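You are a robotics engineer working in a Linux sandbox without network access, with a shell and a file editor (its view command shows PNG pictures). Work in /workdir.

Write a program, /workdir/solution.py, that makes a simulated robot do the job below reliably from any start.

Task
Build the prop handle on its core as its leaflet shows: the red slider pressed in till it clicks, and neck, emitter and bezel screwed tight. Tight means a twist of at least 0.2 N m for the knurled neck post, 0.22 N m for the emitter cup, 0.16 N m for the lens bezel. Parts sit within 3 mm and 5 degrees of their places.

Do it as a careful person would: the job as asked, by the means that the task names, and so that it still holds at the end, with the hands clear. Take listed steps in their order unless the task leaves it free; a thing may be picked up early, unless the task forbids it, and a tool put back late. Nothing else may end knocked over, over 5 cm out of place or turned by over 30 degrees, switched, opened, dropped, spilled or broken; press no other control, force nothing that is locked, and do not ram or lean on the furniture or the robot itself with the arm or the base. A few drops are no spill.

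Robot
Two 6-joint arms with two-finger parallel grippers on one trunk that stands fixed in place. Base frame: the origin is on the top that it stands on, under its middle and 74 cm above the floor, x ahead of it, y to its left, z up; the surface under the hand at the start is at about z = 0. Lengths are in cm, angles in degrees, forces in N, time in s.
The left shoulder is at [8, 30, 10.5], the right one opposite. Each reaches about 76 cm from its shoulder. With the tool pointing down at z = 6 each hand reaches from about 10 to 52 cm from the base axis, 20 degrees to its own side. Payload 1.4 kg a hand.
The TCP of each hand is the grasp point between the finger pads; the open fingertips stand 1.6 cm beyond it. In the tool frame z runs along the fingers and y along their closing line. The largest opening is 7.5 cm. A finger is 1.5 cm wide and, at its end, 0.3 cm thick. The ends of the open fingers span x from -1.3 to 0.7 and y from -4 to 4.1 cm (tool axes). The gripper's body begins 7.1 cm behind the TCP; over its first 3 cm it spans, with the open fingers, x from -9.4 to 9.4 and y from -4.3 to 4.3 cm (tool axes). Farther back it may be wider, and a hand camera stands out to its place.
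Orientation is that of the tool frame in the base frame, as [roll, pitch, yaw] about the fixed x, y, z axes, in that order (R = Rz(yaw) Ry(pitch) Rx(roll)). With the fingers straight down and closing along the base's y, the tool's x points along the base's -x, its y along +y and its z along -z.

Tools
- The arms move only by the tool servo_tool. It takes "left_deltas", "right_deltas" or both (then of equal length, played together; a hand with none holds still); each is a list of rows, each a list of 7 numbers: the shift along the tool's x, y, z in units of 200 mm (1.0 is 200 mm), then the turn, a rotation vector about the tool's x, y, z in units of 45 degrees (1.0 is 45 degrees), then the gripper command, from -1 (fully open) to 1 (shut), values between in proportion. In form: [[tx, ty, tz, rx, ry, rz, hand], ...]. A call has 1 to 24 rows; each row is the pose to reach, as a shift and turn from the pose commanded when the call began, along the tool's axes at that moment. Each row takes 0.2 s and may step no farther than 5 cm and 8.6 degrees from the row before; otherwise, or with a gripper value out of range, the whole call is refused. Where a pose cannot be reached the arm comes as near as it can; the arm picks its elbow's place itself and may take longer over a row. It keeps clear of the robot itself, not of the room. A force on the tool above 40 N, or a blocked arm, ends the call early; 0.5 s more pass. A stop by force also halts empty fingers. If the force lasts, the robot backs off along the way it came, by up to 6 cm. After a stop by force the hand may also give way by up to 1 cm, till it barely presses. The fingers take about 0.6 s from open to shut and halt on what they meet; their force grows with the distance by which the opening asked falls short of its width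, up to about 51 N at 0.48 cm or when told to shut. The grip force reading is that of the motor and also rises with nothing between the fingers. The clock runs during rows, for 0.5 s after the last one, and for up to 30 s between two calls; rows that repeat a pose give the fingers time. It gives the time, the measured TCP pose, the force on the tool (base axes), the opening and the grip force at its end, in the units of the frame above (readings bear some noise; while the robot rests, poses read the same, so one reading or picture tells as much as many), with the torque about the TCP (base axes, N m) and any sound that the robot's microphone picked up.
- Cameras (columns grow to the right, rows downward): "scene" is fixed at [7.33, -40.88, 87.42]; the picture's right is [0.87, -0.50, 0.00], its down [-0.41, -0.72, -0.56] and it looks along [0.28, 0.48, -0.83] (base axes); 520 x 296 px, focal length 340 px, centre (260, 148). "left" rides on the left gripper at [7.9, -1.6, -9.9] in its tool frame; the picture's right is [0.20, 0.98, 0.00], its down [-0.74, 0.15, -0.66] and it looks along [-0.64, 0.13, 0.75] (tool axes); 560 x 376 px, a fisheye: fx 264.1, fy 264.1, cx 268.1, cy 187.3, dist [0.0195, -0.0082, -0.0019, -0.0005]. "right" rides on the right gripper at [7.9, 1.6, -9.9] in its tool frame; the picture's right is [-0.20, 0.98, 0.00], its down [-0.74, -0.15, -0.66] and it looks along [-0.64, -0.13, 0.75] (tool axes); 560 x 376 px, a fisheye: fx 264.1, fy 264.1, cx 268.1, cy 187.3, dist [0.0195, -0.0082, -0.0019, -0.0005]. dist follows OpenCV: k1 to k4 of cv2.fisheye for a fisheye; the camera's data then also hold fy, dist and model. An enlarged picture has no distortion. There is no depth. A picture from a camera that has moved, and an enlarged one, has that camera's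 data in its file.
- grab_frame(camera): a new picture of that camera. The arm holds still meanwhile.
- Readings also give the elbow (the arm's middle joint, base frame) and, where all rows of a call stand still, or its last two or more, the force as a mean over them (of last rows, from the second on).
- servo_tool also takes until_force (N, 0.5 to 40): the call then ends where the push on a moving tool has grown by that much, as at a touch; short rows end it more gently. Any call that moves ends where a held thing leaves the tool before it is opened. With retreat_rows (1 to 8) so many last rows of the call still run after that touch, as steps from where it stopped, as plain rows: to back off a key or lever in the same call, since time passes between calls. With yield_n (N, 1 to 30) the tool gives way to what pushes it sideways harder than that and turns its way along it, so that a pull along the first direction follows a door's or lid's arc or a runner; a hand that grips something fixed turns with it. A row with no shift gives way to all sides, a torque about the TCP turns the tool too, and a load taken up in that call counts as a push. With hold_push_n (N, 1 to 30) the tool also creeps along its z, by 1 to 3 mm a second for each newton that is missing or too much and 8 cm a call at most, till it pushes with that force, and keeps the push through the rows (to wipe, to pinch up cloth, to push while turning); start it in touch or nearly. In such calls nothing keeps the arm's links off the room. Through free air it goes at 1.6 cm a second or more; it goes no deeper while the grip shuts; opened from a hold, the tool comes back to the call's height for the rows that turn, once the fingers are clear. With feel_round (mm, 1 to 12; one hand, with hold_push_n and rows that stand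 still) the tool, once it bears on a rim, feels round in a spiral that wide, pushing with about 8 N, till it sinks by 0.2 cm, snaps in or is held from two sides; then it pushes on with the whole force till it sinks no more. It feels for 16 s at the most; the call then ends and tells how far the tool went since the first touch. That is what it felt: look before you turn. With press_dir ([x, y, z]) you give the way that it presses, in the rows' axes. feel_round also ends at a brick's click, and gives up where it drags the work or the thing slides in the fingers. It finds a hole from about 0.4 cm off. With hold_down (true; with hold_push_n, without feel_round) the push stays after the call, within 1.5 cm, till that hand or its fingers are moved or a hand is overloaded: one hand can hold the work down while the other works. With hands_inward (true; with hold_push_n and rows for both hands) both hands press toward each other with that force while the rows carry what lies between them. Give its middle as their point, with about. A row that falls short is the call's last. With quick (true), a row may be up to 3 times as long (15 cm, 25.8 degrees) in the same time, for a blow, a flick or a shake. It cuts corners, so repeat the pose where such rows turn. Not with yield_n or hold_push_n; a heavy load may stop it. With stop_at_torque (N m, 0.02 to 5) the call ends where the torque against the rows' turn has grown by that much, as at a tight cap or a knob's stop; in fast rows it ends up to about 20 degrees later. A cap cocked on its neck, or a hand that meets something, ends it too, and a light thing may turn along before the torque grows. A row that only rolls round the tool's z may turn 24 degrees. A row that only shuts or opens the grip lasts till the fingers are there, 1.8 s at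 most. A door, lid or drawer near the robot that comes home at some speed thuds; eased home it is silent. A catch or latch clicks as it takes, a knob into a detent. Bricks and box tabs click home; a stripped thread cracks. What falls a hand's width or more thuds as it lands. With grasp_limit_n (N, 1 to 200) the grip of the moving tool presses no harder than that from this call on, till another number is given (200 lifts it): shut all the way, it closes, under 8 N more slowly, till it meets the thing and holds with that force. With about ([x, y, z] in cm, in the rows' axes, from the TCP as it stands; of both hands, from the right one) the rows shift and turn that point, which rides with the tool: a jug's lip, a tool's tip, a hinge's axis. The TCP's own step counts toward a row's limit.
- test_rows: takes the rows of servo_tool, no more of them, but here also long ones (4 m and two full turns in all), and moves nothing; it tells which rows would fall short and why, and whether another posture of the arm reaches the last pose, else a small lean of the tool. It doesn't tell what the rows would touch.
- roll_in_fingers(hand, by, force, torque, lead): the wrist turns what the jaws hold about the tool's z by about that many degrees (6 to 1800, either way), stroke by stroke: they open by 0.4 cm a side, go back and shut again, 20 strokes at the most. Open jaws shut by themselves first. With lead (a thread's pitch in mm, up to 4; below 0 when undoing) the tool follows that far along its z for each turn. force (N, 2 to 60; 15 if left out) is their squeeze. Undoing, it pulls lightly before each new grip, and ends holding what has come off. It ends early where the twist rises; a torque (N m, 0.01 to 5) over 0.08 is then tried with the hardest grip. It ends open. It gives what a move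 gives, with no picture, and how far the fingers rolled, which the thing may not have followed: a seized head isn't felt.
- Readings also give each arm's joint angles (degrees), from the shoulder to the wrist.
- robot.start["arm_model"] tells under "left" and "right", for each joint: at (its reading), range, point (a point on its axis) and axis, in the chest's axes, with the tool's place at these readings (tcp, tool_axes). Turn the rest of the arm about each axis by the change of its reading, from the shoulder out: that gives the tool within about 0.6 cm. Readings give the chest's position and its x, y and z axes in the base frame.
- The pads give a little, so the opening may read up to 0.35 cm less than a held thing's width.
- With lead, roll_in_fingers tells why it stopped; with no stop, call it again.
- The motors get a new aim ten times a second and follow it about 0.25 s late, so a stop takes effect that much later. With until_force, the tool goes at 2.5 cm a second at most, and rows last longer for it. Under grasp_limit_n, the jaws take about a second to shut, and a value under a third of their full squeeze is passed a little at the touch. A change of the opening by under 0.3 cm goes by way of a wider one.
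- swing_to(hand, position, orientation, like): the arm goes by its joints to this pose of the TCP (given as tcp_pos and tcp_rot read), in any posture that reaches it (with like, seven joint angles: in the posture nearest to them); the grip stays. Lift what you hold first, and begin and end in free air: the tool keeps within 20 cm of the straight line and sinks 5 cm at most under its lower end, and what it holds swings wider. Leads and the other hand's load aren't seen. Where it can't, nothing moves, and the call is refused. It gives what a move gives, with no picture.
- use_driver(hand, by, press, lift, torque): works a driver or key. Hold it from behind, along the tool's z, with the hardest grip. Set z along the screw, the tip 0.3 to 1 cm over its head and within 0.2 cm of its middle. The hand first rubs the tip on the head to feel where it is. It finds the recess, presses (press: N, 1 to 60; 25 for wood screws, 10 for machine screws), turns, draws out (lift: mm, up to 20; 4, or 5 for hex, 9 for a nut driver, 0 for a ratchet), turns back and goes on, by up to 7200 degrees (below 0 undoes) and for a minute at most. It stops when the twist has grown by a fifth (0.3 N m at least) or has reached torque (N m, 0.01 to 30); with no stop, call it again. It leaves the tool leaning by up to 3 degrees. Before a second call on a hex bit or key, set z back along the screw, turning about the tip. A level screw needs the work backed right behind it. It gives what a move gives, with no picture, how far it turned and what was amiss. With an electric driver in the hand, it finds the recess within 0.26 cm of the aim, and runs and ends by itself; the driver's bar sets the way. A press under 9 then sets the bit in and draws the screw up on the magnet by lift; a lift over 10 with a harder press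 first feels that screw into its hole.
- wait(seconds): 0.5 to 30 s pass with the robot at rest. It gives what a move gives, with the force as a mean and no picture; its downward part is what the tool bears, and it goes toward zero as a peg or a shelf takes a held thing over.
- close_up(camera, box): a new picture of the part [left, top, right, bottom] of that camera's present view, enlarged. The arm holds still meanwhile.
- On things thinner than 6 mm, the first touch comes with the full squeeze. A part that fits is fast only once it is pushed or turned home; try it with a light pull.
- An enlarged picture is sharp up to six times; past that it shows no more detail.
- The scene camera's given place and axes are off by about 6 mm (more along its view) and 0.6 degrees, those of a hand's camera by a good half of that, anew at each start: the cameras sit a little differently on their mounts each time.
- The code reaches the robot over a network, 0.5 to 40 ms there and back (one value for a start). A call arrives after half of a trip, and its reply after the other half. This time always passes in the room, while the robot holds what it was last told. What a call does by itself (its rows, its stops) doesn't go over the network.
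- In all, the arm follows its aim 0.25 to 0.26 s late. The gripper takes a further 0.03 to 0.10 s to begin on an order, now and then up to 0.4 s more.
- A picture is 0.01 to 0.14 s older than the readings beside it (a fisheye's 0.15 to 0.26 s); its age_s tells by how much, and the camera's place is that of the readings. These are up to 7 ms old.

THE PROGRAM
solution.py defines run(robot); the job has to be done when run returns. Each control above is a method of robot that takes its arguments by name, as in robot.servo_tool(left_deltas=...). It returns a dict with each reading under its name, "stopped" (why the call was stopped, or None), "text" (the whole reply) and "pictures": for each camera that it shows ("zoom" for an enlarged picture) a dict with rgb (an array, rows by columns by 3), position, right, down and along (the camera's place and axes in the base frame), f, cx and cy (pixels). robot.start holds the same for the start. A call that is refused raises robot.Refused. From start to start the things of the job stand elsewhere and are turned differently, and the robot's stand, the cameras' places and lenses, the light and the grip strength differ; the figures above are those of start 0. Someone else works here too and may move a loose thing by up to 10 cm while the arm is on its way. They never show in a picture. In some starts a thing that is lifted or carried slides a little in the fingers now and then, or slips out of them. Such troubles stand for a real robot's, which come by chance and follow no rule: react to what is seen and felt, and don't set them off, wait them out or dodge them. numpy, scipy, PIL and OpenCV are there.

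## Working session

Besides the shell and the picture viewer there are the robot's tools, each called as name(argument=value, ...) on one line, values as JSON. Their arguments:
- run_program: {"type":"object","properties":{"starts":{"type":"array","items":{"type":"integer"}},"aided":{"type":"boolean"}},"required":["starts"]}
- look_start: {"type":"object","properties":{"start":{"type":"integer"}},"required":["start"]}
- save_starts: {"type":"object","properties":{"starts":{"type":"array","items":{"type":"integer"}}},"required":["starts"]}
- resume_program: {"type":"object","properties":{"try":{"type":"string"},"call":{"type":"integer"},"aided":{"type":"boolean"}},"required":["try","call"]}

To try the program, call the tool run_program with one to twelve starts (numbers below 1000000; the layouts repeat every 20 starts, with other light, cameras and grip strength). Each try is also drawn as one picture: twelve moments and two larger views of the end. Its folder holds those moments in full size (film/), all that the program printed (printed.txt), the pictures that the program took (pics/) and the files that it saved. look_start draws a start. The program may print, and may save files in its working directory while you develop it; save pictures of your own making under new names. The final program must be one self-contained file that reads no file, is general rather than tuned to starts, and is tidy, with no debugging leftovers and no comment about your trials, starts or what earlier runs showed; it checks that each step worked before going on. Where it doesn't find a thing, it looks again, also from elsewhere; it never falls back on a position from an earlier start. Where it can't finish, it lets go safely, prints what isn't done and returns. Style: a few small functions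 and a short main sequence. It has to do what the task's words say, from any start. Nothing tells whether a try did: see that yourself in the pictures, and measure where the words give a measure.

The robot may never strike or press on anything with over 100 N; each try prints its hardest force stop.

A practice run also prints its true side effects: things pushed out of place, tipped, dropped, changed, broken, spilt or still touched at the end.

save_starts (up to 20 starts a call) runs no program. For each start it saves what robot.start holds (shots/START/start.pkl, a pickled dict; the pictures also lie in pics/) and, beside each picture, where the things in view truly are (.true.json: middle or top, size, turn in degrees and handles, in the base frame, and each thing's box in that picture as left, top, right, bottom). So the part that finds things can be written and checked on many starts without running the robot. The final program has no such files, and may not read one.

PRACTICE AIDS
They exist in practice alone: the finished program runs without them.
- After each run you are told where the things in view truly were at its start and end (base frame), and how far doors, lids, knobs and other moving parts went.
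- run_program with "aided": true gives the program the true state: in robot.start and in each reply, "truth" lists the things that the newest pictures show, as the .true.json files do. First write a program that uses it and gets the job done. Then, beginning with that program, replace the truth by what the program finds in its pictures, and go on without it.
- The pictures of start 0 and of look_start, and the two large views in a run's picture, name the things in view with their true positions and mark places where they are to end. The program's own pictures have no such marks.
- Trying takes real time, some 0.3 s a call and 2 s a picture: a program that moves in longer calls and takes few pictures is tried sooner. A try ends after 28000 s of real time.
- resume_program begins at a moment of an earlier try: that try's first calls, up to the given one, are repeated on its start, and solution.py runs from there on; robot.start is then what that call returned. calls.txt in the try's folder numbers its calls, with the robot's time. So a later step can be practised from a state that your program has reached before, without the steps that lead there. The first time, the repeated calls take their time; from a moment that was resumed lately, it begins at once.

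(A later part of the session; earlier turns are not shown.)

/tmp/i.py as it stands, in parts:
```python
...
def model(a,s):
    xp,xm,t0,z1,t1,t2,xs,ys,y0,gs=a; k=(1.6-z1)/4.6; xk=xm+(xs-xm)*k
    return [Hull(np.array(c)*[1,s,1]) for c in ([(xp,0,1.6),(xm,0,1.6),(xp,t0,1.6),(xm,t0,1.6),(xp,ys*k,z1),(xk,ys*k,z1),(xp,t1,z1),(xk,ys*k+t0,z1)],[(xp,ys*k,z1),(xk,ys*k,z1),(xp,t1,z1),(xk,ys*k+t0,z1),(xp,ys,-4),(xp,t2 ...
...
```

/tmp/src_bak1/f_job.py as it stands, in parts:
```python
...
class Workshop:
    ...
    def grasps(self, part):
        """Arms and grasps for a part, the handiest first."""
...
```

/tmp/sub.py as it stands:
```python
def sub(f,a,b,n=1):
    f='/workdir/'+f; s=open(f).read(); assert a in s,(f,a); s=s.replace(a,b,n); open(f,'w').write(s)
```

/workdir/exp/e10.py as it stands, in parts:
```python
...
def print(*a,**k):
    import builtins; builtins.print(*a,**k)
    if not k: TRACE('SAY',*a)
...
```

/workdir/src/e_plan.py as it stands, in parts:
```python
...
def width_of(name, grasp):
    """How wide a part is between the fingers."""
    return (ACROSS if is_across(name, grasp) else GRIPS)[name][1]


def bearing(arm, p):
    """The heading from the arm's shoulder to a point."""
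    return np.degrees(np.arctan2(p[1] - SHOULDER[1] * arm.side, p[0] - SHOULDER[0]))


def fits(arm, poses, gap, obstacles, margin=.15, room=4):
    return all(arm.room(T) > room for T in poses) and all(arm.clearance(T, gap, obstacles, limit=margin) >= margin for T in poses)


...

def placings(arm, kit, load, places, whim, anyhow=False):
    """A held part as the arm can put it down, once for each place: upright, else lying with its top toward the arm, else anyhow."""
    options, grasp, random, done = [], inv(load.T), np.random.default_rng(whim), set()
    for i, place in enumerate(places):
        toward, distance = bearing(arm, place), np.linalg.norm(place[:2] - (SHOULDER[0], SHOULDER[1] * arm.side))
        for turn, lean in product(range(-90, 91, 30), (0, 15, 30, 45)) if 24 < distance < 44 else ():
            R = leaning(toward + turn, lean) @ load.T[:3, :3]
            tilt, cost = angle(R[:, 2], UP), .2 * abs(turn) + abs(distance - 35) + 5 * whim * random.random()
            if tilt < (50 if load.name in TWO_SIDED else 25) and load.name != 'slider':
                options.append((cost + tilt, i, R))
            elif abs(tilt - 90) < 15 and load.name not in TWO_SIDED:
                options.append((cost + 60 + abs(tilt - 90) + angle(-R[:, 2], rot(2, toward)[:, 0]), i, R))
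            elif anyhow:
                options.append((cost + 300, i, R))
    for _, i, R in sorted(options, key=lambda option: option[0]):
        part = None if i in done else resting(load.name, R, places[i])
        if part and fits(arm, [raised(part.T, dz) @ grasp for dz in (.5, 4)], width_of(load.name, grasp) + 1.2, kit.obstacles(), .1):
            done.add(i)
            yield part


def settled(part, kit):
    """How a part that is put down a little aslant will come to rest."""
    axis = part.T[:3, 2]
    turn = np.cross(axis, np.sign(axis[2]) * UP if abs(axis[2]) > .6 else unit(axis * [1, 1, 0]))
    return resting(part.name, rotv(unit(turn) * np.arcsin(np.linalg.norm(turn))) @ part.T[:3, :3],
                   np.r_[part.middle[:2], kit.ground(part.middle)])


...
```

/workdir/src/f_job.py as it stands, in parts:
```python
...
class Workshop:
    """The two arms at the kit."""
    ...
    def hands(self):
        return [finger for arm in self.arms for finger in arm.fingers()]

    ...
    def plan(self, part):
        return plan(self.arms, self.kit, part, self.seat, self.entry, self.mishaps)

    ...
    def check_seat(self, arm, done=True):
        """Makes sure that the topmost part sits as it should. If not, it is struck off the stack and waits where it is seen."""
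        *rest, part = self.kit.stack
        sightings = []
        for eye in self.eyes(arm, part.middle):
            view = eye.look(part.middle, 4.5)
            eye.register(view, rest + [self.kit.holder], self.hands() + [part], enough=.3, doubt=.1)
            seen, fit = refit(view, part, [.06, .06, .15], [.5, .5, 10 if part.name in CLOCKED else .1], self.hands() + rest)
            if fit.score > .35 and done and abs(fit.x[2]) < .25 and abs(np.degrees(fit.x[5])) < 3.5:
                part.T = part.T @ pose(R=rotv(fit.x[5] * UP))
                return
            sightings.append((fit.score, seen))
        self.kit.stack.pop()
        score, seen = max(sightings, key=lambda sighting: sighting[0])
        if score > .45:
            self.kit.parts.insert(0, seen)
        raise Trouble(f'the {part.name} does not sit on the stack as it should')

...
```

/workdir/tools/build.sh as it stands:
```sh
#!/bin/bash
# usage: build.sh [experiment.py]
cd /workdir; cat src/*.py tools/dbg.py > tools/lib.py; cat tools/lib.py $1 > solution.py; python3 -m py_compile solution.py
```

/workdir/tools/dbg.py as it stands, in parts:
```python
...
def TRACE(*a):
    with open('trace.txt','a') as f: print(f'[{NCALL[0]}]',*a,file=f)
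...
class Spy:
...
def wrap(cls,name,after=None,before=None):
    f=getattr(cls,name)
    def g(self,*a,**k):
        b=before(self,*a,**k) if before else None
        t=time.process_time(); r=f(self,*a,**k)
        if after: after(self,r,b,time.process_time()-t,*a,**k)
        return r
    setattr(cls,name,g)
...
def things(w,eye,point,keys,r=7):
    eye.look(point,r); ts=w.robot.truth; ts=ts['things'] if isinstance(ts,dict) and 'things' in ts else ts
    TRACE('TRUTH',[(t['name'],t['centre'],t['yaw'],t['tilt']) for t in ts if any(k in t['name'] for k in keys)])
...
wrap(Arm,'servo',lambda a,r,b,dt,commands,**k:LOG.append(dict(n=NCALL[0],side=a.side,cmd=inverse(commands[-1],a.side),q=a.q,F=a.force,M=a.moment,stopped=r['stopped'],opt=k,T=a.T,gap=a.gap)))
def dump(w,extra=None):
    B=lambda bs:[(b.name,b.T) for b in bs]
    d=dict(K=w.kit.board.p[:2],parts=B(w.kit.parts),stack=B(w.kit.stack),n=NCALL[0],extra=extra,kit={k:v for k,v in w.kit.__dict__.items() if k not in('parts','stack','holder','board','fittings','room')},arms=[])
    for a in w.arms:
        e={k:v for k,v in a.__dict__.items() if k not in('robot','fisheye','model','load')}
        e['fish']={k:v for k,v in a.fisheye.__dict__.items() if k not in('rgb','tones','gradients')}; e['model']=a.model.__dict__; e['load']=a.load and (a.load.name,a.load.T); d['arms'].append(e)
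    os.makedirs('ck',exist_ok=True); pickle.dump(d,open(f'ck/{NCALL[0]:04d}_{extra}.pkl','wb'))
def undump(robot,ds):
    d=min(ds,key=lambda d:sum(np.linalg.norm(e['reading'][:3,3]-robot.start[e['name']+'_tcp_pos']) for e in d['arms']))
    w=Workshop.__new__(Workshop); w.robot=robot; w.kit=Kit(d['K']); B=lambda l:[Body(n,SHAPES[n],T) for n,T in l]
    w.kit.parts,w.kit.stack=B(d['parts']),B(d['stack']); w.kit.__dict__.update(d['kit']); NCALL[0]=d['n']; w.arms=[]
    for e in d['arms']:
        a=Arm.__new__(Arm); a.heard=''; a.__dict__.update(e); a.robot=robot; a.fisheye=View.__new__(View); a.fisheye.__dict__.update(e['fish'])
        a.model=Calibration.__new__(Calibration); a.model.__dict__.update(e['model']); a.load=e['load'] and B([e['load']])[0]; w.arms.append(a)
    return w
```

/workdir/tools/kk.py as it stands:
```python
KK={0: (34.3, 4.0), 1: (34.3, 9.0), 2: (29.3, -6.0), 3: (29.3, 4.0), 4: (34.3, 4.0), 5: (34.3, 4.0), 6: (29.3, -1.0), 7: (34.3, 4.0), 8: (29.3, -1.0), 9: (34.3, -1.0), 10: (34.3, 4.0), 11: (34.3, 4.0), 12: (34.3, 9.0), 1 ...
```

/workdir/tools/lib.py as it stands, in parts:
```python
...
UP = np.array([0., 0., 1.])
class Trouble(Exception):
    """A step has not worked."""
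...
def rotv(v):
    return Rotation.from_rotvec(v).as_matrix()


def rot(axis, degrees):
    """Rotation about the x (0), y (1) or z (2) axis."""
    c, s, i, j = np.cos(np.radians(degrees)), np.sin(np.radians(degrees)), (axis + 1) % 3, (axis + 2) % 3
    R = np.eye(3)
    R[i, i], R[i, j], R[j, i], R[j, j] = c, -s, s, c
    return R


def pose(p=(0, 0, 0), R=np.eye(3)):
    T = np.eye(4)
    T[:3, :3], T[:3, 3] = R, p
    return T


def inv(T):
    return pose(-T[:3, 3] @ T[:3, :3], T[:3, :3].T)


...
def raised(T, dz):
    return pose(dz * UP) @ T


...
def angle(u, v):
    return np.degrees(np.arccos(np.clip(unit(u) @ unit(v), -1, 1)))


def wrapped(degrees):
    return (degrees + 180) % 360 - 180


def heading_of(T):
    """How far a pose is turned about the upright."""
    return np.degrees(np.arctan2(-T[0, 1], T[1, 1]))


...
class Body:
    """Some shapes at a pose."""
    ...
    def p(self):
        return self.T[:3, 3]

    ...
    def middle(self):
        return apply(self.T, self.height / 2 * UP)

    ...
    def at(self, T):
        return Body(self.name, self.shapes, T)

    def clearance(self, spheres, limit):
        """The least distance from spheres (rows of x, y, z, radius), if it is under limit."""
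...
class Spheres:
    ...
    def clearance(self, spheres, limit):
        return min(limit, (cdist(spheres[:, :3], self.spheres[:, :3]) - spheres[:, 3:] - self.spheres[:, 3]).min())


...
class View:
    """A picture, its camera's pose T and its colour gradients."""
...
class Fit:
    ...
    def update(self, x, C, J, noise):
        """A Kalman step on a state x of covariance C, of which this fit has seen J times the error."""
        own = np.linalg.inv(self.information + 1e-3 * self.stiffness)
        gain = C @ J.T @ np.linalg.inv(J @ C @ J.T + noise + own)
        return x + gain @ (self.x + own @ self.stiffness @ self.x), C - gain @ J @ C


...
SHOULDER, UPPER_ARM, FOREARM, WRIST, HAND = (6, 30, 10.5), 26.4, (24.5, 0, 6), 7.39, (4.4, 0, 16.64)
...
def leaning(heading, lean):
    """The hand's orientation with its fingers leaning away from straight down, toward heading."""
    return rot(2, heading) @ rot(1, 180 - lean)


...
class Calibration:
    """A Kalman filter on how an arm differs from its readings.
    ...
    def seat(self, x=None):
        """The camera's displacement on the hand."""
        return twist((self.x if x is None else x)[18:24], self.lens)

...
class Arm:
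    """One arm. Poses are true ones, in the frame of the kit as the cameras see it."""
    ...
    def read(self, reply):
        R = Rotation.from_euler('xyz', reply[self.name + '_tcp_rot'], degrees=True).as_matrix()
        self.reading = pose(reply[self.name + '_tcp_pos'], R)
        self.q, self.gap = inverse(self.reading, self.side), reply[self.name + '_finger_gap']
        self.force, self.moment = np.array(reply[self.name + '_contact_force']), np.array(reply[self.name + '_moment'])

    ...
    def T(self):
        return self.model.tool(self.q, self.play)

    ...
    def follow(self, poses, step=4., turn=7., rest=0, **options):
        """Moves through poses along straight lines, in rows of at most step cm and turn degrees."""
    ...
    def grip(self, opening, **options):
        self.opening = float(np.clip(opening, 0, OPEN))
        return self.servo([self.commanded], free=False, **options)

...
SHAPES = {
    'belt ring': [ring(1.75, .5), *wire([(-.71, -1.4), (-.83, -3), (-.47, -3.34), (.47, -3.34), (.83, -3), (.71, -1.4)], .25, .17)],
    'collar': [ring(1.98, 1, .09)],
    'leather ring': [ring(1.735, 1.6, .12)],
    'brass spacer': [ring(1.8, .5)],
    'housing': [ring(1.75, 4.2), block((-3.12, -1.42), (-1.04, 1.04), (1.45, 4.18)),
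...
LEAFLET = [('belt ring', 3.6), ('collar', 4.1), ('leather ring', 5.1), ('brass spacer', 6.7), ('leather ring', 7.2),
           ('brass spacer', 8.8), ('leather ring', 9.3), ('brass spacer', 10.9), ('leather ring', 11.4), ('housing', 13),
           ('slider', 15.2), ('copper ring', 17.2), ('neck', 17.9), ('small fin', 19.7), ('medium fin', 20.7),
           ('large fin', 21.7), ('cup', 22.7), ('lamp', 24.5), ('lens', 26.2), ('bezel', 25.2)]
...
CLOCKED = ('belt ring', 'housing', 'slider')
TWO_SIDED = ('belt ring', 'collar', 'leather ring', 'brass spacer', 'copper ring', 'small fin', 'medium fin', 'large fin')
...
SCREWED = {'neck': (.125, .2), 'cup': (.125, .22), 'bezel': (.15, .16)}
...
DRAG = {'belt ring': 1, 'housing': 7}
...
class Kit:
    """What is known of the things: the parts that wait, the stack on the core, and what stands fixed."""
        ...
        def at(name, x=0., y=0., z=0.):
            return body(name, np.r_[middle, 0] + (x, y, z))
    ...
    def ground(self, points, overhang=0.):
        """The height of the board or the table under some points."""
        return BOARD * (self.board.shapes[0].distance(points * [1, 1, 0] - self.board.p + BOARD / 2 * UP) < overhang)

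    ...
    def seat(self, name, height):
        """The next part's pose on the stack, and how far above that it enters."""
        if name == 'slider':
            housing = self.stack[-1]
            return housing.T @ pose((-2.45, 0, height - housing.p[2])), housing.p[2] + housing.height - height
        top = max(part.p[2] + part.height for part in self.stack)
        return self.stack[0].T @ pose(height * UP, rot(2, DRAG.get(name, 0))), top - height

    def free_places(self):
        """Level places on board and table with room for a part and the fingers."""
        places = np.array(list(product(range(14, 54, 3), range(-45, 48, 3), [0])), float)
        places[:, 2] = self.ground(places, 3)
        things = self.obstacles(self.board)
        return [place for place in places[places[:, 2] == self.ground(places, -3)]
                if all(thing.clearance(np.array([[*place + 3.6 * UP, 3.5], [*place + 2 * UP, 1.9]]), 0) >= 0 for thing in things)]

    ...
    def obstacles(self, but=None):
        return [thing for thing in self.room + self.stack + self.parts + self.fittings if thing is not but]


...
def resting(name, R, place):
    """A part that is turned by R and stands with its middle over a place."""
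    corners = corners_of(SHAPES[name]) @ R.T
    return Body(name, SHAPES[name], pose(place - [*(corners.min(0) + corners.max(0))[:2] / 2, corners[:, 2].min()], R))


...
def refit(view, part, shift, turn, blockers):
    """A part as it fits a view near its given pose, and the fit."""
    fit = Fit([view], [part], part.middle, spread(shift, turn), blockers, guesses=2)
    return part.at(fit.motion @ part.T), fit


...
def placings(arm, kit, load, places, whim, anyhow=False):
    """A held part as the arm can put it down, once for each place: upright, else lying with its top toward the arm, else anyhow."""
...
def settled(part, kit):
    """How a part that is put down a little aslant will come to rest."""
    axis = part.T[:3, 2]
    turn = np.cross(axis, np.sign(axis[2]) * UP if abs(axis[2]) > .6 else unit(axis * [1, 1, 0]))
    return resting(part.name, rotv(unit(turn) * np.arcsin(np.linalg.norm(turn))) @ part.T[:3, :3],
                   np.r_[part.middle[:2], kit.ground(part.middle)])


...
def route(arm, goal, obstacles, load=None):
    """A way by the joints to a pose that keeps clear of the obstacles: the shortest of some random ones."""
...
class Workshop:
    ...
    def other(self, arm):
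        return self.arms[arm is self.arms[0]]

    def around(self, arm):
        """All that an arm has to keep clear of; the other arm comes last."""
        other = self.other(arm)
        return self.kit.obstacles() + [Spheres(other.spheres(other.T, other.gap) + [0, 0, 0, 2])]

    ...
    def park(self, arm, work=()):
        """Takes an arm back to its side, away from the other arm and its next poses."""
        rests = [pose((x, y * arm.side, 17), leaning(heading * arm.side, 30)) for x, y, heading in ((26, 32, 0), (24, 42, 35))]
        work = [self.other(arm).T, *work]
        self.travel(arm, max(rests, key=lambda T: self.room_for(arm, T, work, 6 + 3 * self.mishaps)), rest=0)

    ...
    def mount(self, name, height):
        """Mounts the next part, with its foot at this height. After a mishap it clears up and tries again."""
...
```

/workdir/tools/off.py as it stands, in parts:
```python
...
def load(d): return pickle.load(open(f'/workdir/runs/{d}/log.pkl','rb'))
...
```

```bash
cd /workdir && export OMP_NUM_THREADS=1 OPENBLAS_NUM_THREADS=1; cat > /tmp/e.py <<'EOF'
import sys; sys.path.insert(0,'/tmp')
from sub import sub
f='src/f_job.py'
sub(f,'''            seen, fit = refit(view, part, [.06, .06, .15], [.5, .5, 10 if part.name in CLOCKED else .1], self.hands() + rest)
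            if fit.score > .35 and done and abs(fit.x[2]) < .25 and abs(np.degrees(fit.x[5])) < 3.5:
                part.T = part.T @ pose(R=rotv(fit.x[5] * UP))
                return
''','''            guesses = [part.at(part.T @ pose(R=rot(2, turn))) for turn in range(0, 360, 3 if part.name in DRAG else 360)]
            seen, fit = max((refit(view, guess, [.06, .06, .15], [.5, .5, 4], self.hands() + rest) for guess in guesses),
                            key=lambda trial: trial[1].count * (trial[1].score - .4))
            turn = wrapped(heading_of(seen.T) - heading_of(part.T)) * (part.name in DRAG)
            if fit.score > .35 and done and abs(fit.x[2]) < .25 and abs(turn) < 2.5:
                part.T = part.T @ pose(R=rot(2, turn))
                return
''')
EOF
python3 /tmp/e.py; tools/build.sh exp/e10.py; cat > tools/plan2.py <<'EOF'
import sys; sys.path.insert(0,'/workdir/tools')
from off import *
from kk import KK
class R: pass
r=R(); r.start=pickle.load(open('/workdir/shots/0/start.pkl','rb')); lib.TRACE=lambda *a:None
def setup(K,name):
    w=Workshop(r); w.kit=kit=Kit(np.array(K))
    for n,z in LEAFLET:
        part=next((p for p in kit.parts if p.name==n),None)
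        if part: kit.parts.remove(part)
        w.seat,w.entry=kit.seat(n,z)
        if n==name: return w
        kit.stack.append(Body(n,SHAPES[n],w.seat))
def chain(w,part):
    out=[]; kit=w.kit
    for w.mishaps in range(6):
        way=w.plan(part)
        if way: return out+[f'OK {way[0].name[0]} lean {180-angle(way[1][:3,2],UP):.0f} slant {angle((part.T@way[1])[:3,2],-UP):.0f}']
        places=kit.free_places()
        for arm,g in grasps(w.arms,kit,part,range(-180,180,15),45 if part.tilt>135 else 0,w.mishaps):
            if any(placings(arm,kit,part.at(inv(g)),places,0)): break
        else: return out+['NO GRASP']
        ways=list(placings(arm,kit,part.at(inv(g)),places,w.mishaps,True))
        put=next((p for p in ways[:30] if w.plan(settled(p,kit))),ways[0]); part=settled(put,kit); out.append(f'{arm.name[0]}>{part.middle[:2].round()} t{put.tilt:.0f}')
    return out+['LOOP']
if __name__=='__main__':
  if sys.argv[1]=='true':
    import json
    for s in range(20):
        d={}
        for f in glob.glob(f'/workdir/shots/{s}/**/*.true.json',recursive=True):
            t=json.load(open(f)); t=t['things'] if isinstance(t,dict) and 'things' in t else t
            for x in t:
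                for k,n in (('lamp','lamp'),('green','lens')):
                    if k in x['name']: d[n]=x
        for n,x in d.items():
            w=setup(KK[s],n); c=np.array(x['centre']); c[2]=w.kit.ground(c); t=time.time()
            print(s,n,c,chain(w,resting(n,rot(2,x['yaw'])@rot(1,x['tilt']),c)),round(time.time()-t),flush=True)
  else:
    rng=np.random.default_rng(int(sys.argv[1]))
    for i in range(int(sys.argv[2])):
        K=KK[rng.integers(20)]; n=rng.choice(sys.argv[3].split(',')); w=setup(K,n); tilt=rng.choice(eval(sys.argv[4]))
        if n in TWO_SIDED: tilt=0
        if n=='slider': tilt=90
        while True:
            c=np.array([rng.uniform(11,52),rng.uniform(-46,K[1]+12),0]); c[2]=w.kit.ground(c); p=resting(n,rot(2,rng.uniform(0,360))@rot(1,tilt),c)
            if w.kit.ground(c,2)==w.kit.ground(c,-2) and all(o.clearance(np.array([[*c+3*UP,2.8],[*c+1.5*UP,1.4]]),0)>=0 for o in w.kit.obstacles(w.kit.board)): break
        t=time.time(); print(K,n,tilt,c.round(),chain(w,p),round(time.time()-t),flush=True)
EOF
(timeout 550 python3 tools/plan2.py true > /tmp/p1.txt 2>&1 &) ; timeout 550 python3 tools/plan2.py 0 40 bezel '[0]' > /tmp/p2.txt 2>&1; cat /tmp/p1.txt /tmp/p2.txt
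```

```text
0 lamp [ 51.5 -21.6   1.2] ['OK r lean 45 slant 45'] 0
0 lens [46.7  0.   1.2] ['OK l lean 40 slant 40'] 0
1 lamp [ 47.7 -19.    1.2] ['OK r lean 50 slant 50'] 0
1 lens [16.5  9.   0. ] ['OK l lean 40 slant 40'] 0
2 lamp [12.3 -0.2  0. ] ['OK l lean 40 slant 40'] 0
2 lens [18.6 -8.5  1.2] ['OK r lean 40 slant 40'] 0
3 lamp [ 14.  -13.7   0. ] ['OK r lean 40 slant 40'] 0
3 lens [36.4  5.7  1.2] ['OK l lean 40 slant 40'] 0
4 lamp [ 40.9 -29.2   1.2] ['OK r lean 45 slant 45'] 0
4 lens [39.8  0.7  1.2] ['OK r lean 45 slant 45'] 0
5 lamp [ 35.  -28.9   1.2] ['OK r lean 45 slant 45'] 0
5 lens [ 18.4 -19.1   0. ] ['OK l lean 40 slant 40'] 0
6 lamp [ 11.5 -18.    0. ] ['OK l lean 40 slant 40'] 0
6 lens [12.2 -0.7  0. ] ['OK r lean 40 slant 40'] 0
7 lamp [23.5  2.5  1.2] ['OK l lean 40 slant 40'] 0
7 lens [ 42.7 -32.9   1.2] ['OK r lean 45 slant 45'] 0
8 lamp [ 39.3 -34.9   1.2] ['OK r lean 40 slant 40'] 0
8 lens [41.5 -7.3  1.2] ['OK r lean 40 slant 40'] 0
9 lamp [ 34.3 -46.6   0. ] ['r>[14.  6.] t90', 'OK r lean 60 slant 30'] 1
9 lens [ 24.6 -36.7   1.2] ['OK r lean 40 slant 40'] 0
10 lamp [ 29.9 -13.4   1.2] ['OK r lean 45 slant 45'] 0
10 lens [ 33.4 -26.8   1.2] ['OK r lean 45 slant 45'] 0
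11 lamp [ 28.8 -37.7   1.2] ['OK r lean 45 slant 45'] 0
11 lens [ 21.3 -13.7   1.2] ['OK r lean 45 slant 45'] 0
12 lamp [23.4 13.4  1.2] ['OK l lean 40 slant 40'] 0
12 lens [21.4 -0.7  1.2] ['OK l lean 40 slant 40'] 0
13 lamp [47.4 -7.1  1.2] ['OK l lean 40 slant 40'] 0
13 lens [17.7  9.6  0. ] ['OK l lean 40 slant 40'] 0
14 lamp [40.7  6.4  1.2] ['OK l lean 40 slant 40'] 0
14 lens [ 43.3 -32.7   1.2] ['OK r lean 45 slant 45'] 0
15 lamp [ 21.7 -16.4   1.2] ['OK r lean 45 slant 45'] 0
15 lens [ 32.2 -28.    1.2] ['OK r lean 45 slant 45'] 0
16 lamp [24.9  4.1  1.2] ['OK l lean 40 slant 40'] 0
16 lens [ 33.4 -41.7   1.2] ['OK r lean 40 slant 40'] 0
17 lamp [28.3  3.2  1.2] ['OK l lean 45 slant 45'] 0
17 lens [49.6 -7.1  1.2] ['OK r lean 45 slant 45'] 0
18 lamp [19.2 10.   0. ] ['OK l lean 40 slant 40'] 0
18 lens [46.5  3.1  1.2] ['OK l lean 40 slant 40'] 1
19 lamp [ 48.1 -25.2   1.2] ['OK r lean 40 slant 40'] 0
19 lens [ 44.7 -34.8   1.2] ['OK r lean 40 slant 40'] 0
(34.3, 4.0) bezel 0 [ 22. -43.   0.] ['OK r lean 45 slant 45'] 0
(34.3, 9.0) bezel 0 [12.  3.  0.] ['OK l lean 40 slant 40'] 0
(34.3, 9.0) bezel 0 [17.  2.  0.] ['OK l lean 40 slant 40'] 0
(34.3, 4.0) bezel 0 [ 15. -10.   0.] ['OK r lean 45 slant 45'] 0
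(34.3, 9.0) bezel 0 [15. -4.  0.] ['OK l lean 40 slant 40'] 0
(34.3, 14.0) bezel 0 [ 49. -38.   0.] ['r>[17.  3.] t0', 'OK l lean 40 slant 40'] 4
(34.3, -1.0) bezel 0 [16.  3.  0.] ['OK l lean 45 slant 45'] 0
(34.3, 9.0) bezel 0 [ 21. -37.   0.] ['r>[17.  3.] t0', 'OK l lean 40 slant 40'] 2
(34.3, 4.0) bezel 0 [ 18. -21.   0.] ['OK l lean 45 slant 45'] 1
(34.3, 4.0) bezel 0 [ 19. -10.   0.] ['OK r lean 45 slant 45'] 0
(34.3, 4.0) bezel 0 [ 14. -15.   0.] ['OK l lean 40 slant 40'] 0
(34.3, -1.0) bezel 0 [ 18. -24.   0.] ['OK l lean 45 slant 45'] 1
(34.3, 4.0) bezel 0 [14.  8.  0.] ['OK l lean 40 slant 40'] 0
(34.3, 4.0) bezel 0 [ 48. -42.   0.] ['OK r lean 45 slant 45'] 0
(34.3, 9.0) bezel 0 [15.  1.  0.] ['OK l lean 40 slant 40'] 0
(34.3, 4.0) bezel 0 [11.  0.  0.] ['OK l lean 40 slant 40'] 0
(29.3, 4.0) bezel 0 [ 34. -45.   0.] ['OK r lean 45 slant 45'] 0
(29.3, -6.0) bezel 0 [14. -6.  0.] ['OK r lean 40 slant 40'] 1
(34.3, -1.0) bezel 0 [19. -2.  0.] ['OK l lean 45 slant 45'] 1
(34.3, 4.0) bezel 0 [ 18. -37.   0.] ['OK l lean 55 slant 55'] 1
(34.3, -1.0) bezel 0 [ 16. -41.   0.] ['r>[17.  3.] t15', 'OK l lean 45 slant 45'] 2
(34.3, 9.0) bezel 0 [ 35. -38.   0.] ['OK r lean 50 slant 50'] 0
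(34.3, -1.0) bezel 0 [ 18. -22.   0.] ['OK l lean 45 slant 45'] 1
(34.3, 4.0) bezel 0 [ 16. -20.   0.] ['OK l lean 45 slant 45'] 1
(34.3, 4.0) bezel 0 [17. -5.  0.] ['OK l lean 40 slant 40'] 0
(34.3, 4.0) bezel 0 [18. -3.  0.] ['OK l lean 40 slant 40'] 0
(34.3, 9.0) bezel 0 [ 19. -25.   0.] ['OK l lean 40 slant 40'] 1
(34.3, 9.0) bezel 0 [18. 11.  0.] ['OK l lean 40 slant 40'] 0
(34.3, -1.0) bezel 0 [12. -8.  0.] ['OK r lean 45 slant 45'] 1
(34.3, 9.0) bezel 0 [ 17. -40.   0.] ['r>[17.  3.] t0', 'OK l lean 40 slant 40'] 2
(34.3, 4.0) bezel 0 [ 45. -45.   0.] ['OK r lean 45 slant 45'] 0
(34.3, 4.0) bezel 0 [18.  1.  0.] ['OK l lean 45 slant 45'] 0
(34.3, -1.0) bezel 0 [17. 11.  0.] ['OK l lean 45 slant 45'] 0
(29.3, -6.0) bezel 0 [14. -2.  0.] ['OK r lean 40 slant 40'] 0
(29.3, -1.0) bezel 0 [11.  5.  0.] ['OK l lean 45 slant 45'] 0
(34.3, 4.0) bezel 0 [ 18. -16.   0.] ['OK r lean 45 slant 45'] 0
(34.3, -1.0) bezel 0 [ 18. -41.   0.] ['r>[17.  3.] t0', 'OK r lean 45 slant 45'] 2
(29.3, -1.0) bezel 0 [13. 10.  0.] ['OK l lean 45 slant 45'] 0
(34.3, -1.0) bezel 0 [ 17. -27.   0.] ['OK l lean 45 slant 45'] 1
(34.3, 4.0) bezel 0 [11.  3.  0.] ['OK l lean 40 slant 40'] 0
```

```bash
cd /workdir && export OMP_NUM_THREADS=1 OPENBLAS_NUM_THREADS=1; python3 - <<'EOF'
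s=open('/workdir/tools/dbg.py').read()
a=s.index('def dump(w')
s=s[:a]+'''def dump(w,extra=None):
    B=lambda bs:[(b.name,b.T,b.loose) for b in bs]
    d=dict(K=w.kit.board.p[:2],parts=B(w.kit.parts),stack=B(w.kit.stack),n=NCALL[0],extra=extra,worker=w.arms.index(w.worker),arms=[])
    for a in w.arms:
        e={k:v for k,v in a.__dict__.items() if k not in('robot','fisheye','model','load')}
        e['fish']={k:v for k,v in a.fisheye.__dict__.items() if k not in('rgb','tones','gradients')}; e['model']=a.model.__dict__; d['arms'].append(e)
    os.makedirs('ck',exist_ok=True); pickle.dump(d,open(f'ck/{NCALL[0]:04d}_{extra}.pkl','wb'))
def undump(robot,d):
    def B(l):
        out=[Body(n,SHAPES[n],T) for n,T,_ in l]
        for b,x in zip(out,l): b.loose=x[2]
        return out
    arms=[]
    for e in d['arms']:
        a=Arm.__new__(Arm); a.__dict__.update(e); a.robot=robot; a.fisheye=View.__new__(View); a.fisheye.__dict__.update(e['fish'])
        a.model=Calibration.__new__(Calibration); a.model.__dict__.update(e['model']); a.load=None; arms.append(a)
    global Arm_
    init=Arm.__init__; it=iter(arms); Arm.__init__=lambda s,*a:s.__dict__.update(next(it).__dict__); w=Workshop(robot); Arm.__init__=init
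    w.kit=Kit(d['K']); w.kit.parts,w.kit.stack=B(d['parts']),B(d['stack']); NCALL[0]=d['n']; w.worker=w.arms[d['worker']]
    return w
'''
open('/workdir/tools/dbg.py','w').write(s)
EOF
cat > exp/e10.py <<'EOF'

import re
START=int((re.findall(r'start(\d+)',os.getcwd()) or [-1])[-1])
DROPS={}
CK=None; UPTO=20
#CONFIG
_run=run
def print(*a,**k):
    import builtins; builtins.print(*a,**k)
    if not k: TRACE('SAY',*a)
say=print
def run(robot):
    robot=Spy(robot); TRACE('cwd',os.getcwd(),START); drops=list(DROPS.get(START,())); rnd=np.random.default_rng(abs(START))
    wrap(Workshop,'tighten',lambda w,r,b,dt,a,*k:TRACE('TIGHT',r,k[-1]))
    def before(w,name,z): TAG[0]=name; TRACE('MOUNT',name,robot.last['time'],'cpu',round(time.process_time()),'wall',round(time.time()-T0)); dump(w,name.split()[0])
    def after(w,r,b,dt,name,z):
        if robot.truth and name in SCREWED: things(w,w.other(w.worker),w.kit.stack[0].p+(z-6)*UP,('belt','housing',name),14)
    T0=time.time(); wrap(Workshop,'mount',after,before)
    _travel=Workshop.travel
    def travel(w,arm,goal,**k):
        if arm.load and arm.load.name in drops:
            drops.remove(arm.load.name); way=route(arm,goal,w.around(arm),arm.load); arm.follow(way[:max(1,int(len(way)*rnd.uniform(.2,.75)))]); arm.grip(arm.gap+1); arm.grip(0)
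            raise Trouble(f'test drop of the {arm.load.name} at {arm.T[:3,3]}')
        return _travel(w,arm,goal,**k)
    Workshop.travel=travel
    try:
        if CK:
            w=undump(robot,pickle.loads(zlib.decompress(base64.b64decode(CK))))
            for step in LEAFLET[len(w.kit.stack)-1:UPTO]: w.mount(*step)
            for arm in w.arms: w.park(arm)
        else: _run(robot)
    except Exception:
        import traceback; say(traceback.format_exc()[-600:])
    robot.grab_frame(camera='scene'); TRACE('END',robot.last['time'],'cpu',round(time.process_time()),'wall',round(time.time()-T0))
EOF
cat > tools/mk.py <<'EOF'
#!/usr/bin/env python3
# usage: mk.py [ck=RUN:part] [python config...]
import sys,glob,base64,zlib,subprocess
cfg=[]
for a in sys.argv[1:]:
    if a.startswith('ck='):
        r,p=a[3:].split(':'); f=sorted(glob.glob(f'/workdir/runs/{r}/ck/*{p}*'))[0]; print(f)
        cfg.append('CK=%r'%base64.b64encode(zlib.compress(open(f,'rb').read())).decode())
    else: cfg.append(a)
open('/tmp/drv.py','w').write(open('/workdir/exp/e10.py').read().replace('#CONFIG','\n'.join(cfg)))
subprocess.run(['/workdir/tools/build.sh','/tmp/drv.py'])
EOF
chmod +x tools/mk.py; tools/mk.py; (timeout 280 python3 tools/plan2.py 1 16 lamp,lens,bezel,cup,neck,housing,slider '[90,180]' > /tmp/p1.txt 2>&1 &) ; timeout 280 python3 tools/plan2.py 2 16 lamp,lens,bezel,cup,neck,housing,slider '[90,180]' > /tmp/p2.txt 2>&1; sleep 5; cat /tmp/p1.txt /tmp/p2.txt
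```

```text
(34.3, -1.0) cup 180 [17.  8.  0.] ['l>[38. 45.] t105', 'OK l lean 50 slant 40'] 2
(34.3, -1.0) slider 90 [12. -3.  0.] ['l>[ 14. -12.] t90', 'OK r lean 60 slant 30'] 1
(34.3, -1.0) bezel 90 [ 16. -17.   0.] ['r>[17.  9.] t105', 'OK l lean 60 slant 31'] 2
(34.3, 4.0) slider 90 [ 19. -22.   0.] ['NO GRASP'] 0
(34.3, 9.0) housing 180 [ 12. -13.   0.] ['r>[ 39. -42.] t105', 'r>[17.  4.] t90', 'l>[14. -5.] t90', 'OK l lean 60 slant 30'] 13
(34.3, 4.0) housing 90 [ 48. -45.   0.] ['OK r lean 50 slant 40'] 0
(29.3, -1.0) slider 90 [12.  1.  0.] ['l>[38. 45.] t90', 'l>[38. 45.] t90', 'l>[38. 45.] t90', 'l>[41. 45.] t90', 'l>[35. 45.] t90', 'l>[44. 45.] t90', 'LOOP'] 2
(34.3, 4.0) lens 90 [ 16. -22.   0.] ['r>[17.  9.] t90', 'OK l lean 60 slant 31'] 2
(34.3, -1.0) slider 90 [14.  7.  0.] ['r>[14. 12.] t90', 'OK l lean 60 slant 30'] 1
(29.3, -1.0) slider 90 [ 14. -11.   0.] ['NO GRASP'] 0
(29.3, -1.0) lamp 180 [13.  1.  0.] ['NO GRASP'] 3
(34.3, 4.0) lamp 180 [17. 14.  0.] ['l>[17. -6.] t105', 'OK r lean 50 slant 43'] 2
(34.3, 9.0) lens 90 [19. 18.  0.] ['OK l lean 60 slant 35'] 0
(34.3, -1.0) lamp 90 [15. -4.  0.] ['l>[17. -9.] t90', 'OK r lean 60 slant 31'] 2
(34.3, 9.0) lamp 90 [ 40. -37.   0.] ['r>[17.  9.] t90', 'OK l lean 60 slant 31'] 2
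(29.3, -6.0) neck 180 [13. -6.  0.] ['l>[39. 45.] t90', 'OK l lean 50 slant 40'] 3
(34.3, -1.0) lens 90 [ 17. -21.   0.] ['r>[17.  9.] t105', 'OK l lean 60 slant 31'] 2
(34.3, 4.0) slider 90 [ 15. -44.   0.] ['NO GRASP'] 0
(34.3, 4.0) cup 90 [ 43. -45.   0.] ['OK r lean 50 slant 40'] 0
(34.3, 4.0) cup 90 [ 32. -46.   0.] ['OK r lean 50 slant 40'] 0
(34.3, -1.0) lens 180 [ 19. -15.   0.] ['r>[14.  9.] t105', 'OK l lean 50 slant 41'] 3
(29.3, -1.0) cup 90 [11.  6.  0.] ['l>[38. 45.] t90', 'OK l lean 50 slant 40'] 1
(34.3, -1.0) lens 90 [ 16. -35.   0.] ['OK r lean 60 slant 35'] 0
(34.3, 4.0) housing 180 [ 50. -45.   0.] ['r>[17.  3.] t105', 'l>[17. -3.] t90', 'r>[14.  3.] t90', 'l>[17. -3.] t90', 'r>[ 44. -42.] t90', 'r>[ 38. -42.] t90', 'LOOP'] 48
(34.3, 14.0) housing 180 [14.  8.  0.] ['l>[14. -6.] t105', 'r>[17. 12.] t90', 'OK l lean 60 slant 31'] 12
(34.3, 9.0) housing 180 [ 19. -14.   0.] ['NO GRASP'] 1
(34.3, 9.0) housing 180 [11. 14.  0.] ['l>[14. -9.] t105', 'OK r lean 60 slant 31'] 3
(34.3, 9.0) lamp 90 [ 17. -17.   0.] ['r>[17.  9.] t105', 'OK l lean 60 slant 31'] 2
(34.3, -1.0) slider 90 [ 18. -26.   0.] ['NO GRASP'] 0
(34.3, -1.0) lens 90 [ 13. -10.   0.] ['OK r lean 60 slant 35'] 0
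(29.3, 4.0) lens 180 [ 41. -42.   0.] ['NO GRASP'] 4
(34.3, 4.0) lens 90 [18. -0.  0.] ['OK l lean 55 slant 36'] 0
```

```bash
cd /workdir && export OMP_NUM_THREADS=1 OPENBLAS_NUM_THREADS=1; pgrep -af python | head; cat > /tmp/e.py <<'EOF'
s=open('/workdir/src/e_plan.py').read()
a,b=s.index('def placings('),s.index('def settled(')
s=s[:a]+'''def placings(arm, kit, load, places, whim, anyhow=False):
    """A held part as an arm can put it down for either arm: upright, else lying with its top toward that arm, else anyhow."""
    options, grasp, random, done = [], inv(load.T), np.random.default_rng(whim), set()
    for (i, place), side in product(enumerate(places), (1, -1)):
        own, taker = (np.array(SHOULDER) * [[1, arm.side, 0], [1, side, 0]] - place * [1, 1, 0])
        strains = np.abs(np.linalg.norm([own, taker], axis=1) - 35)
        for turn, lean in product(range(-90, 91, 30), (0, 15, 30, 45)) if strains.max() < 11 else ():
            R = leaning(bearing(arm, place) + turn, lean) @ load.T[:3, :3]
            tilt, cost = angle(R[:, 2], UP), .2 * abs(turn) + strains.mean() + 5 * whim * random.random()
            if tilt < (50 if load.name in TWO_SIDED else 25) and load.name != 'slider':
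                options.append((cost + tilt, (i, 0), R))
            elif abs(tilt - 90) < 20 and load.name not in TWO_SIDED:
                options.append((cost + 60 + abs(tilt - 90) + angle(R[:, 2], taker), (i, side), R))
            elif anyhow:
                options.append((cost + 300, (i, side), R))
    for _, kind, R in sorted(options, key=lambda option: option[0]):
        part = None if kind in done else resting(load.name, R, places[kind[0]])
        if part and fits(arm, [raised(part.T, dz) @ grasp for dz in (.5, 4)], width_of(load.name, grasp) + 1.2, kit.obstacles(), .1):
            done.add(kind)
            yield part


'''+s[b:]
open('/workdir/src/e_plan.py','w').write(s)
EOF
python3 /tmp/e.py; tools/mk.py; (timeout 200 python3 tools/plan2.py 1 16 lamp,lens,bezel,cup,neck,housing,slider '[90,180]' > /tmp/p1.txt 2>&1 &) ; timeout 200 python3 tools/plan2.py 2 16 lamp,lens,bezel,cup,neck,housing,slider '[90,180]' > /tmp/p2.txt 2>&1; sleep 15; cat /tmp/p1.txt /tmp/p2.txt | grep -v "OK . lean .. slant ..'\] [0-9]$"; cat /tmp/p1.txt /tmp/p2.txt | wc -l
```

```text
(34.3, 4.0) slider 90 [ 19. -22.   0.] ['NO GRASP'] 0
(34.3, 9.0) housing 180 [ 12. -13.   0.] ['r>[13. -3.] t105', 'r>[14.  7.] t90', 'OK l lean 60 slant 30'] 13
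(29.3, -1.0) slider 90 [12.  1.  0.] ['l>[38. 45.] t90', 'l>[38. 45.] t90', 'l>[38. 45.] t90', 'l>[41. 45.] t90', 'l>[35. 45.] t90', 'l>[44. 45.] t90', 'LOOP'] 2
(29.3, -1.0) slider 90 [ 14. -11.   0.] ['NO GRASP'] 0
(29.3, -1.0) lamp 180 [13.  1.  0.] ['NO GRASP'] 4
(34.3, 4.0) slider 90 [ 15. -44.   0.] ['NO GRASP'] 0
(34.3, 4.0) housing 180 [ 50. -45.   0.] ['r>[14. -3.] t105', 'r>[14.  3.] t90', 'r>[14.  3.] t90', 'l>[14. -3.] t90', 'r>[14.  6.] t90', 'l>[17. -9.] t90', 'LOOP'] 60
(34.3, 14.0) housing 180 [14.  8.  0.] ['l>[14.  3.] t105', 'r>[17. 12.] t90', 'OK l lean 60 slant 31'] 15
(34.3, 9.0) housing 180 [ 19. -14.   0.] ['NO GRASP'] 1
(34.3, -1.0) slider 90 [ 18. -26.   0.] ['NO GRASP'] 0
(29.3, 4.0) lens 180 [ 41. -42.   0.] ['NO GRASP'] 3
32
```

run_program(starts=[40,44,49,53], aided=true)

```text
start 40: the program ran to its end; ended at 1695 s after 922 calls; force stops 0; side effects: none; picture: runs/032_start40/film.png
truly, at the start (base frame, cm): belt ring middle [34.3, 14.1, 2.3], turned -90.0 degrees; ribbed collar middle [42.1, 30.0, 2.5], turned -90.0 degrees; leather grip ring middle [26.5, 22.5, 2.8], turned -90.0 degrees; brass spacer middle [34.3, 37.5, 2.3], turned -90.0 degrees; leather grip ring middle [42.1, 15.0, 2.8], turned -90.0 degrees; brass spacer middle [26.5, 30.0, 2.3], turned -90.0 degrees; leather grip ring middle [34.3, 22.5, 2.8], turned -90.0 degrees; brass spacer middle [26.5, 15.0, 2.3], turned -90.0 degrees; leather grip ring middle [42.1, 22.5, 2.8], turned -90.0 degrees; switch housing middle [33.6, 30.0, 4.1], turned -90.0 degrees; copper ring middle [26.5, -22.6, 2.4], turned -90.0 degrees; small cooling fin middle [26.5, -7.0, 2.5], turned -90.0 degrees; medium cooling fin middle [42.1, -22.6, 2.5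], turned -90.0 degrees; large cooling fin middle [34.3, -7.0, 2.5], turned -90.0 degrees; lamp module middle [51.5, -21.6, 2.4], turned 124.0 degrees; green lens middle [46.7, 0.0, 2.2], turned 127.0 degrees
truly, at the end (base frame, cm): belt ring middle [33.5, 3.1, 3.8], turned -91.0 degrees; ribbed collar middle [33.5, 4.0, 4.6], turned -118.0 degrees; leather grip ring middle [33.5, 4.0, 5.9], turned -82.0 degrees; brass spacer middle [33.5, 4.0, 6.9], turned -154.0 degrees; leather grip ring middle [33.5, 4.0, 8.0], turned -119.0 degrees; brass spacer middle [33.5, 4.0, 9.0], turned -82.0 degrees; leather grip ring middle [33.5, 4.0, 10.1], turned -118.0 degrees; brass spacer middle [33.5, 4.0, 11.1], turned -86.0 degrees; leather grip ring middle [33.5, 4.0, 12.2], turned -123.0 degrees; switch housing middle [32.7, 4.0, 15.1], turned -92.0 degrees; copper ring middle [33.5, 4.0, 17.5], turned -133.0 degrees; large cooling fin middle [33.5, 4.0, 22.2], turned -103.0 degrees; green lens middle [33.4, 4.0, 27.2], turned 116.0 degrees; switch slider middle [31.0, 4.1, 17.0], turned -92.0 degrees; knurled neck post middle [33.5, 4.0, 20.8], turned -90.0 degrees; emitter cup middle [33.5, 4.0, 24.2], turned -109.0 degrees
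Mishap: the fingers have missed the lens.
Mishap: the lens lies otherwise than it seemed.
Mishap: the lens is not where it was.
The handle is built.

start 44: the program ran to its end; ended at 1629 s after 953 calls; force stops 0; side effects: none; picture: runs/032_start44/film.png
truly, at the start (base frame, cm): belt ring middle [34.3, 14.1, 2.3], turned -90.0 degrees; ribbed collar middle [42.1, 30.0, 2.5], turned -90.0 degrees; leather grip ring middle [26.5, 22.5, 2.8], turned -90.0 degrees; brass spacer middle [34.3, 37.5, 2.3], turned -90.0 degrees; leather grip ring middle [42.1, 15.0, 2.8], turned -90.0 degrees; brass spacer middle [26.5, 30.0, 2.3], turned -90.0 degrees; leather grip ring middle [34.3, 22.5, 2.8], turned -90.0 degrees; brass spacer middle [26.5, 15.0, 2.3], turned -90.0 degrees; leather grip ring middle [42.1, 22.5, 2.8], turned -90.0 degrees; switch housing middle [33.6, 30.0, 4.1], turned -90.0 degrees; copper ring middle [26.5, -22.6, 2.4], turned -90.0 degrees; small cooling fin middle [26.5, -7.0, 2.5], turned -90.0 degrees; medium cooling fin middle [42.1, -22.6, 2.5], turned -90.0 degrees; large cooling fin middle [34.3, -7.0, 2.5], turned -90.0 degrees; lamp module middle [40.9, -29.2, 2.4], turned 138.0 degrees; green lens middle [39.8, 0.7, 2.2], turned -56.0 degrees
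truly, at the end (base frame, cm): belt ring middle [33.5, 3.1, 3.8], turned -90.0 degrees; ribbed collar middle [33.4, 4.0, 4.6], turned -152.0 degrees; leather grip ring middle [33.5, 4.0, 5.9], turned -80.0 degrees; brass spacer middle [33.5, 4.0, 6.9], turned -152.0 degrees; leather grip ring middle [33.5, 4.0, 8.0], turned -116.0 degrees; brass spacer middle [33.4, 4.0, 9.0], turned -152.0 degrees; leather grip ring middle [33.4, 4.0, 10.1], turned -116.0 degrees; brass spacer middle [33.5, 4.0, 11.1], turned -118.0 degrees; leather grip ring middle [33.5, 4.0, 12.2], turned -120.0 degrees; switch housing middle [32.7, 4.0, 15.1], turned -90.0 degrees; copper ring middle [33.5, 4.0, 17.5], turned -59.0 degrees; large cooling fin middle [33.5, 4.0, 22.2], turned -104.0 degrees; green lens middle [33.5, 4.0, 27.2], turned -63.0 degrees; switch slider middle [31.0, 4.0, 17.0], turned -90.0 degrees; emitter cup middle [33.5, 4.0, 24.2], turned -112.0 degrees; lens bezel middle [33.5, 4.0, 26.6], turned -123.0 degrees
The handle is built.

start 49: the program ran to its end; ended at 2806 s after 1540 calls; force stops 0; side effects: none; picture: runs/032_start49/film.png
truly, at the start (base frame, cm): belt ring middle [34.3, 9.1, 2.3], turned -90.0 degrees; ribbed collar middle [42.1, 25.0, 2.5], turned -90.0 degrees; leather grip ring middle [26.5, 17.5, 2.8], turned -90.0 degrees; brass spacer middle [34.3, 32.5, 2.3], turned -90.0 degrees; leather grip ring middle [42.1, 10.0, 2.8], turned -90.0 degrees; brass spacer middle [26.5, 25.0, 2.3], turned -90.0 degrees; leather grip ring middle [34.3, 17.5, 2.8], turned -90.0 degrees; brass spacer middle [26.5, 10.0, 2.3], turned -90.0 degrees; leather grip ring middle [42.1, 17.5, 2.8], turned -90.0 degrees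; switch housing middle [33.6, 25.0, 4.1], turned -90.0 degrees; copper ring middle [26.5, -27.6, 2.4], turned -90.0 degrees; small cooling fin middle [26.5, -12.0, 2.5], turned -90.0 degrees; medium cooling fin middle [42.1, -27.6, 2.5], turned -90.0 degrees; large cooling fin middle [34.3, -12.0, 2.5], turned -90.0 degrees; lamp module middle [34.3, -46.6, 1.3], turned -10.0 degrees; green lens middle [24.6, -36.7, 2.2], turned 143.0 degrees
truly, at the end (base frame, cm): belt ring middle [33.5, -1.9, 3.8], turned -89.0 degrees; ribbed collar middle [33.5, -1.0, 4.6], turned -123.0 degrees; leather grip ring middle [33.5, -1.0, 5.9], turned -114.0 degrees; brass spacer middle [33.5, -1.0, 6.9], turned -157.0 degrees; leather grip ring middle [33.5, -1.0, 8.0], turned -121.0 degrees; brass spacer middle [33.5, -1.0, 9.0], turned -157.0 degrees; leather grip ring middle [33.5, -1.0, 10.1], turned -121.0 degrees; brass spacer middle [33.5, -1.0, 11.1], turned -87.0 degrees; leather grip ring middle [33.5, -1.0, 12.2], turned -124.0 degrees; switch housing middle [32.7, -1.0, 15.1], turned -88.0 degrees; copper ring middle [33.5, -1.0, 17.5], turned -60.0 degrees; small cooling fin middle [33.5, -1.0, 20.2], turned -102.0 degrees; medium cooling fin middle [33.5, -1.0, 21.2], turned -67.0 degrees; large cooling fin middle [33.5, -1.0, 22.2], turned -66.0 degrees; lamp module middle [33.5, -1.0, 25.6], turned -117.0 degrees; green lens middle [38.7, 45.3, 1.0], turned -114.0 degrees
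Mishap: no grasp fits the lamp as it lay.
Mishap: the lens does not go on.
Mishap: the lens does not go on.
Mishap: the left arm was stopped on its way: stopped in row 11 (left hand): the held thing left the tool; the commanded pose is now the measured one.
Mishap: no grasp fits the lens as it lay.
Mishap: the lens is not where it was.
Mishap: the lens does not go on.
Mishap: the lens does not go on.
Mishap: the lens does not go on.
Mishap: the lens does not go on.
Mishap: the lens does not go on.
Stopped: the lens could not be mounted. Not mounted: lens, bezel.

start 53: the program ran to its end; ended at 1823 s after 953 calls; force stops 0; side effects: none; picture: runs/032_start53/film.png
truly, at the start (base frame, cm): belt ring middle [34.3, 24.1, 2.3], turned -90.0 degrees; ribbed collar middle [42.1, 40.0, 2.5], turned -90.0 degrees; leather grip ring middle [26.5, 32.5, 2.8], turned -90.0 degrees; brass spacer middle [34.3, 47.5, 2.3], turned -90.0 degrees; leather grip ring middle [42.1, 25.0, 2.8], turned -90.0 degrees; brass spacer middle [26.5, 40.0, 2.3], turned -90.0 degrees; leather grip ring middle [34.3, 32.5, 2.8], turned -90.0 degrees; brass spacer middle [26.5, 25.0, 2.3], turned -90.0 degrees; leather grip ring middle [42.1, 32.5, 2.8], turned -90.0 degrees; switch housing middle [33.6, 40.0, 4.1], turned -90.0 degrees; copper ring middle [26.5, -12.6, 2.4], turned -90.0 degrees; medium cooling fin middle [42.1, -12.6, 2.5], turned -90.0 degrees; large cooling fin middle [34.3, 3.0, 2.5], turned -90.0 degrees; lamp module middle [47.4, -7.1, 2.4], turned 19.0 degrees; switch slider middle [42.1, 3.0, 3.0], turned -90.0 degrees; knurled neck post middle [34.3, -4.8, 4.9], turned -90.0 degrees
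truly, at the end (base frame, cm): belt ring middle [33.4, 13.1, 3.8], turned -91.0 degrees; ribbed collar middle [33.5, 14.0, 4.6], turned -142.0 degrees; leather grip ring middle [33.5, 14.0, 5.9], turned -178.0 degrees; brass spacer middle [33.5, 14.0, 6.9], turned -140.0 degrees; leather grip ring middle [33.5, 14.0, 8.0], turned -104.0 degrees; brass spacer middle [33.5, 14.0, 9.0], turned -176.0 degrees; leather grip ring middle [33.5, 14.0, 10.1], turned -140.0 degrees; brass spacer middle [33.5, 14.0, 11.1], turned -142.0 degrees; leather grip ring middle [33.5, 14.0, 12.2], turned -144.0 degrees; switch housing middle [32.7, 14.0, 15.1], turned -91.0 degrees; copper ring middle [33.5, 14.0, 17.5], turned -159.0 degrees; small cooling fin middle [33.5, 14.0, 20.2], turned -76.0 degrees; medium cooling fin middle [33.5, 14.1, 21.2], turned -58.0 degrees; large cooling fin middle [33.5, 14.0, 22.2], turned -78.0 degrees; green lens middle [33.4, 14.0, 27.2], turned 140.0 degrees; switch slider middle [31.0, 14.1, 17.0], turned -90.0 degrees
Mishap: the belt ring does not sit on the stack as it should.
The handle is built.
```

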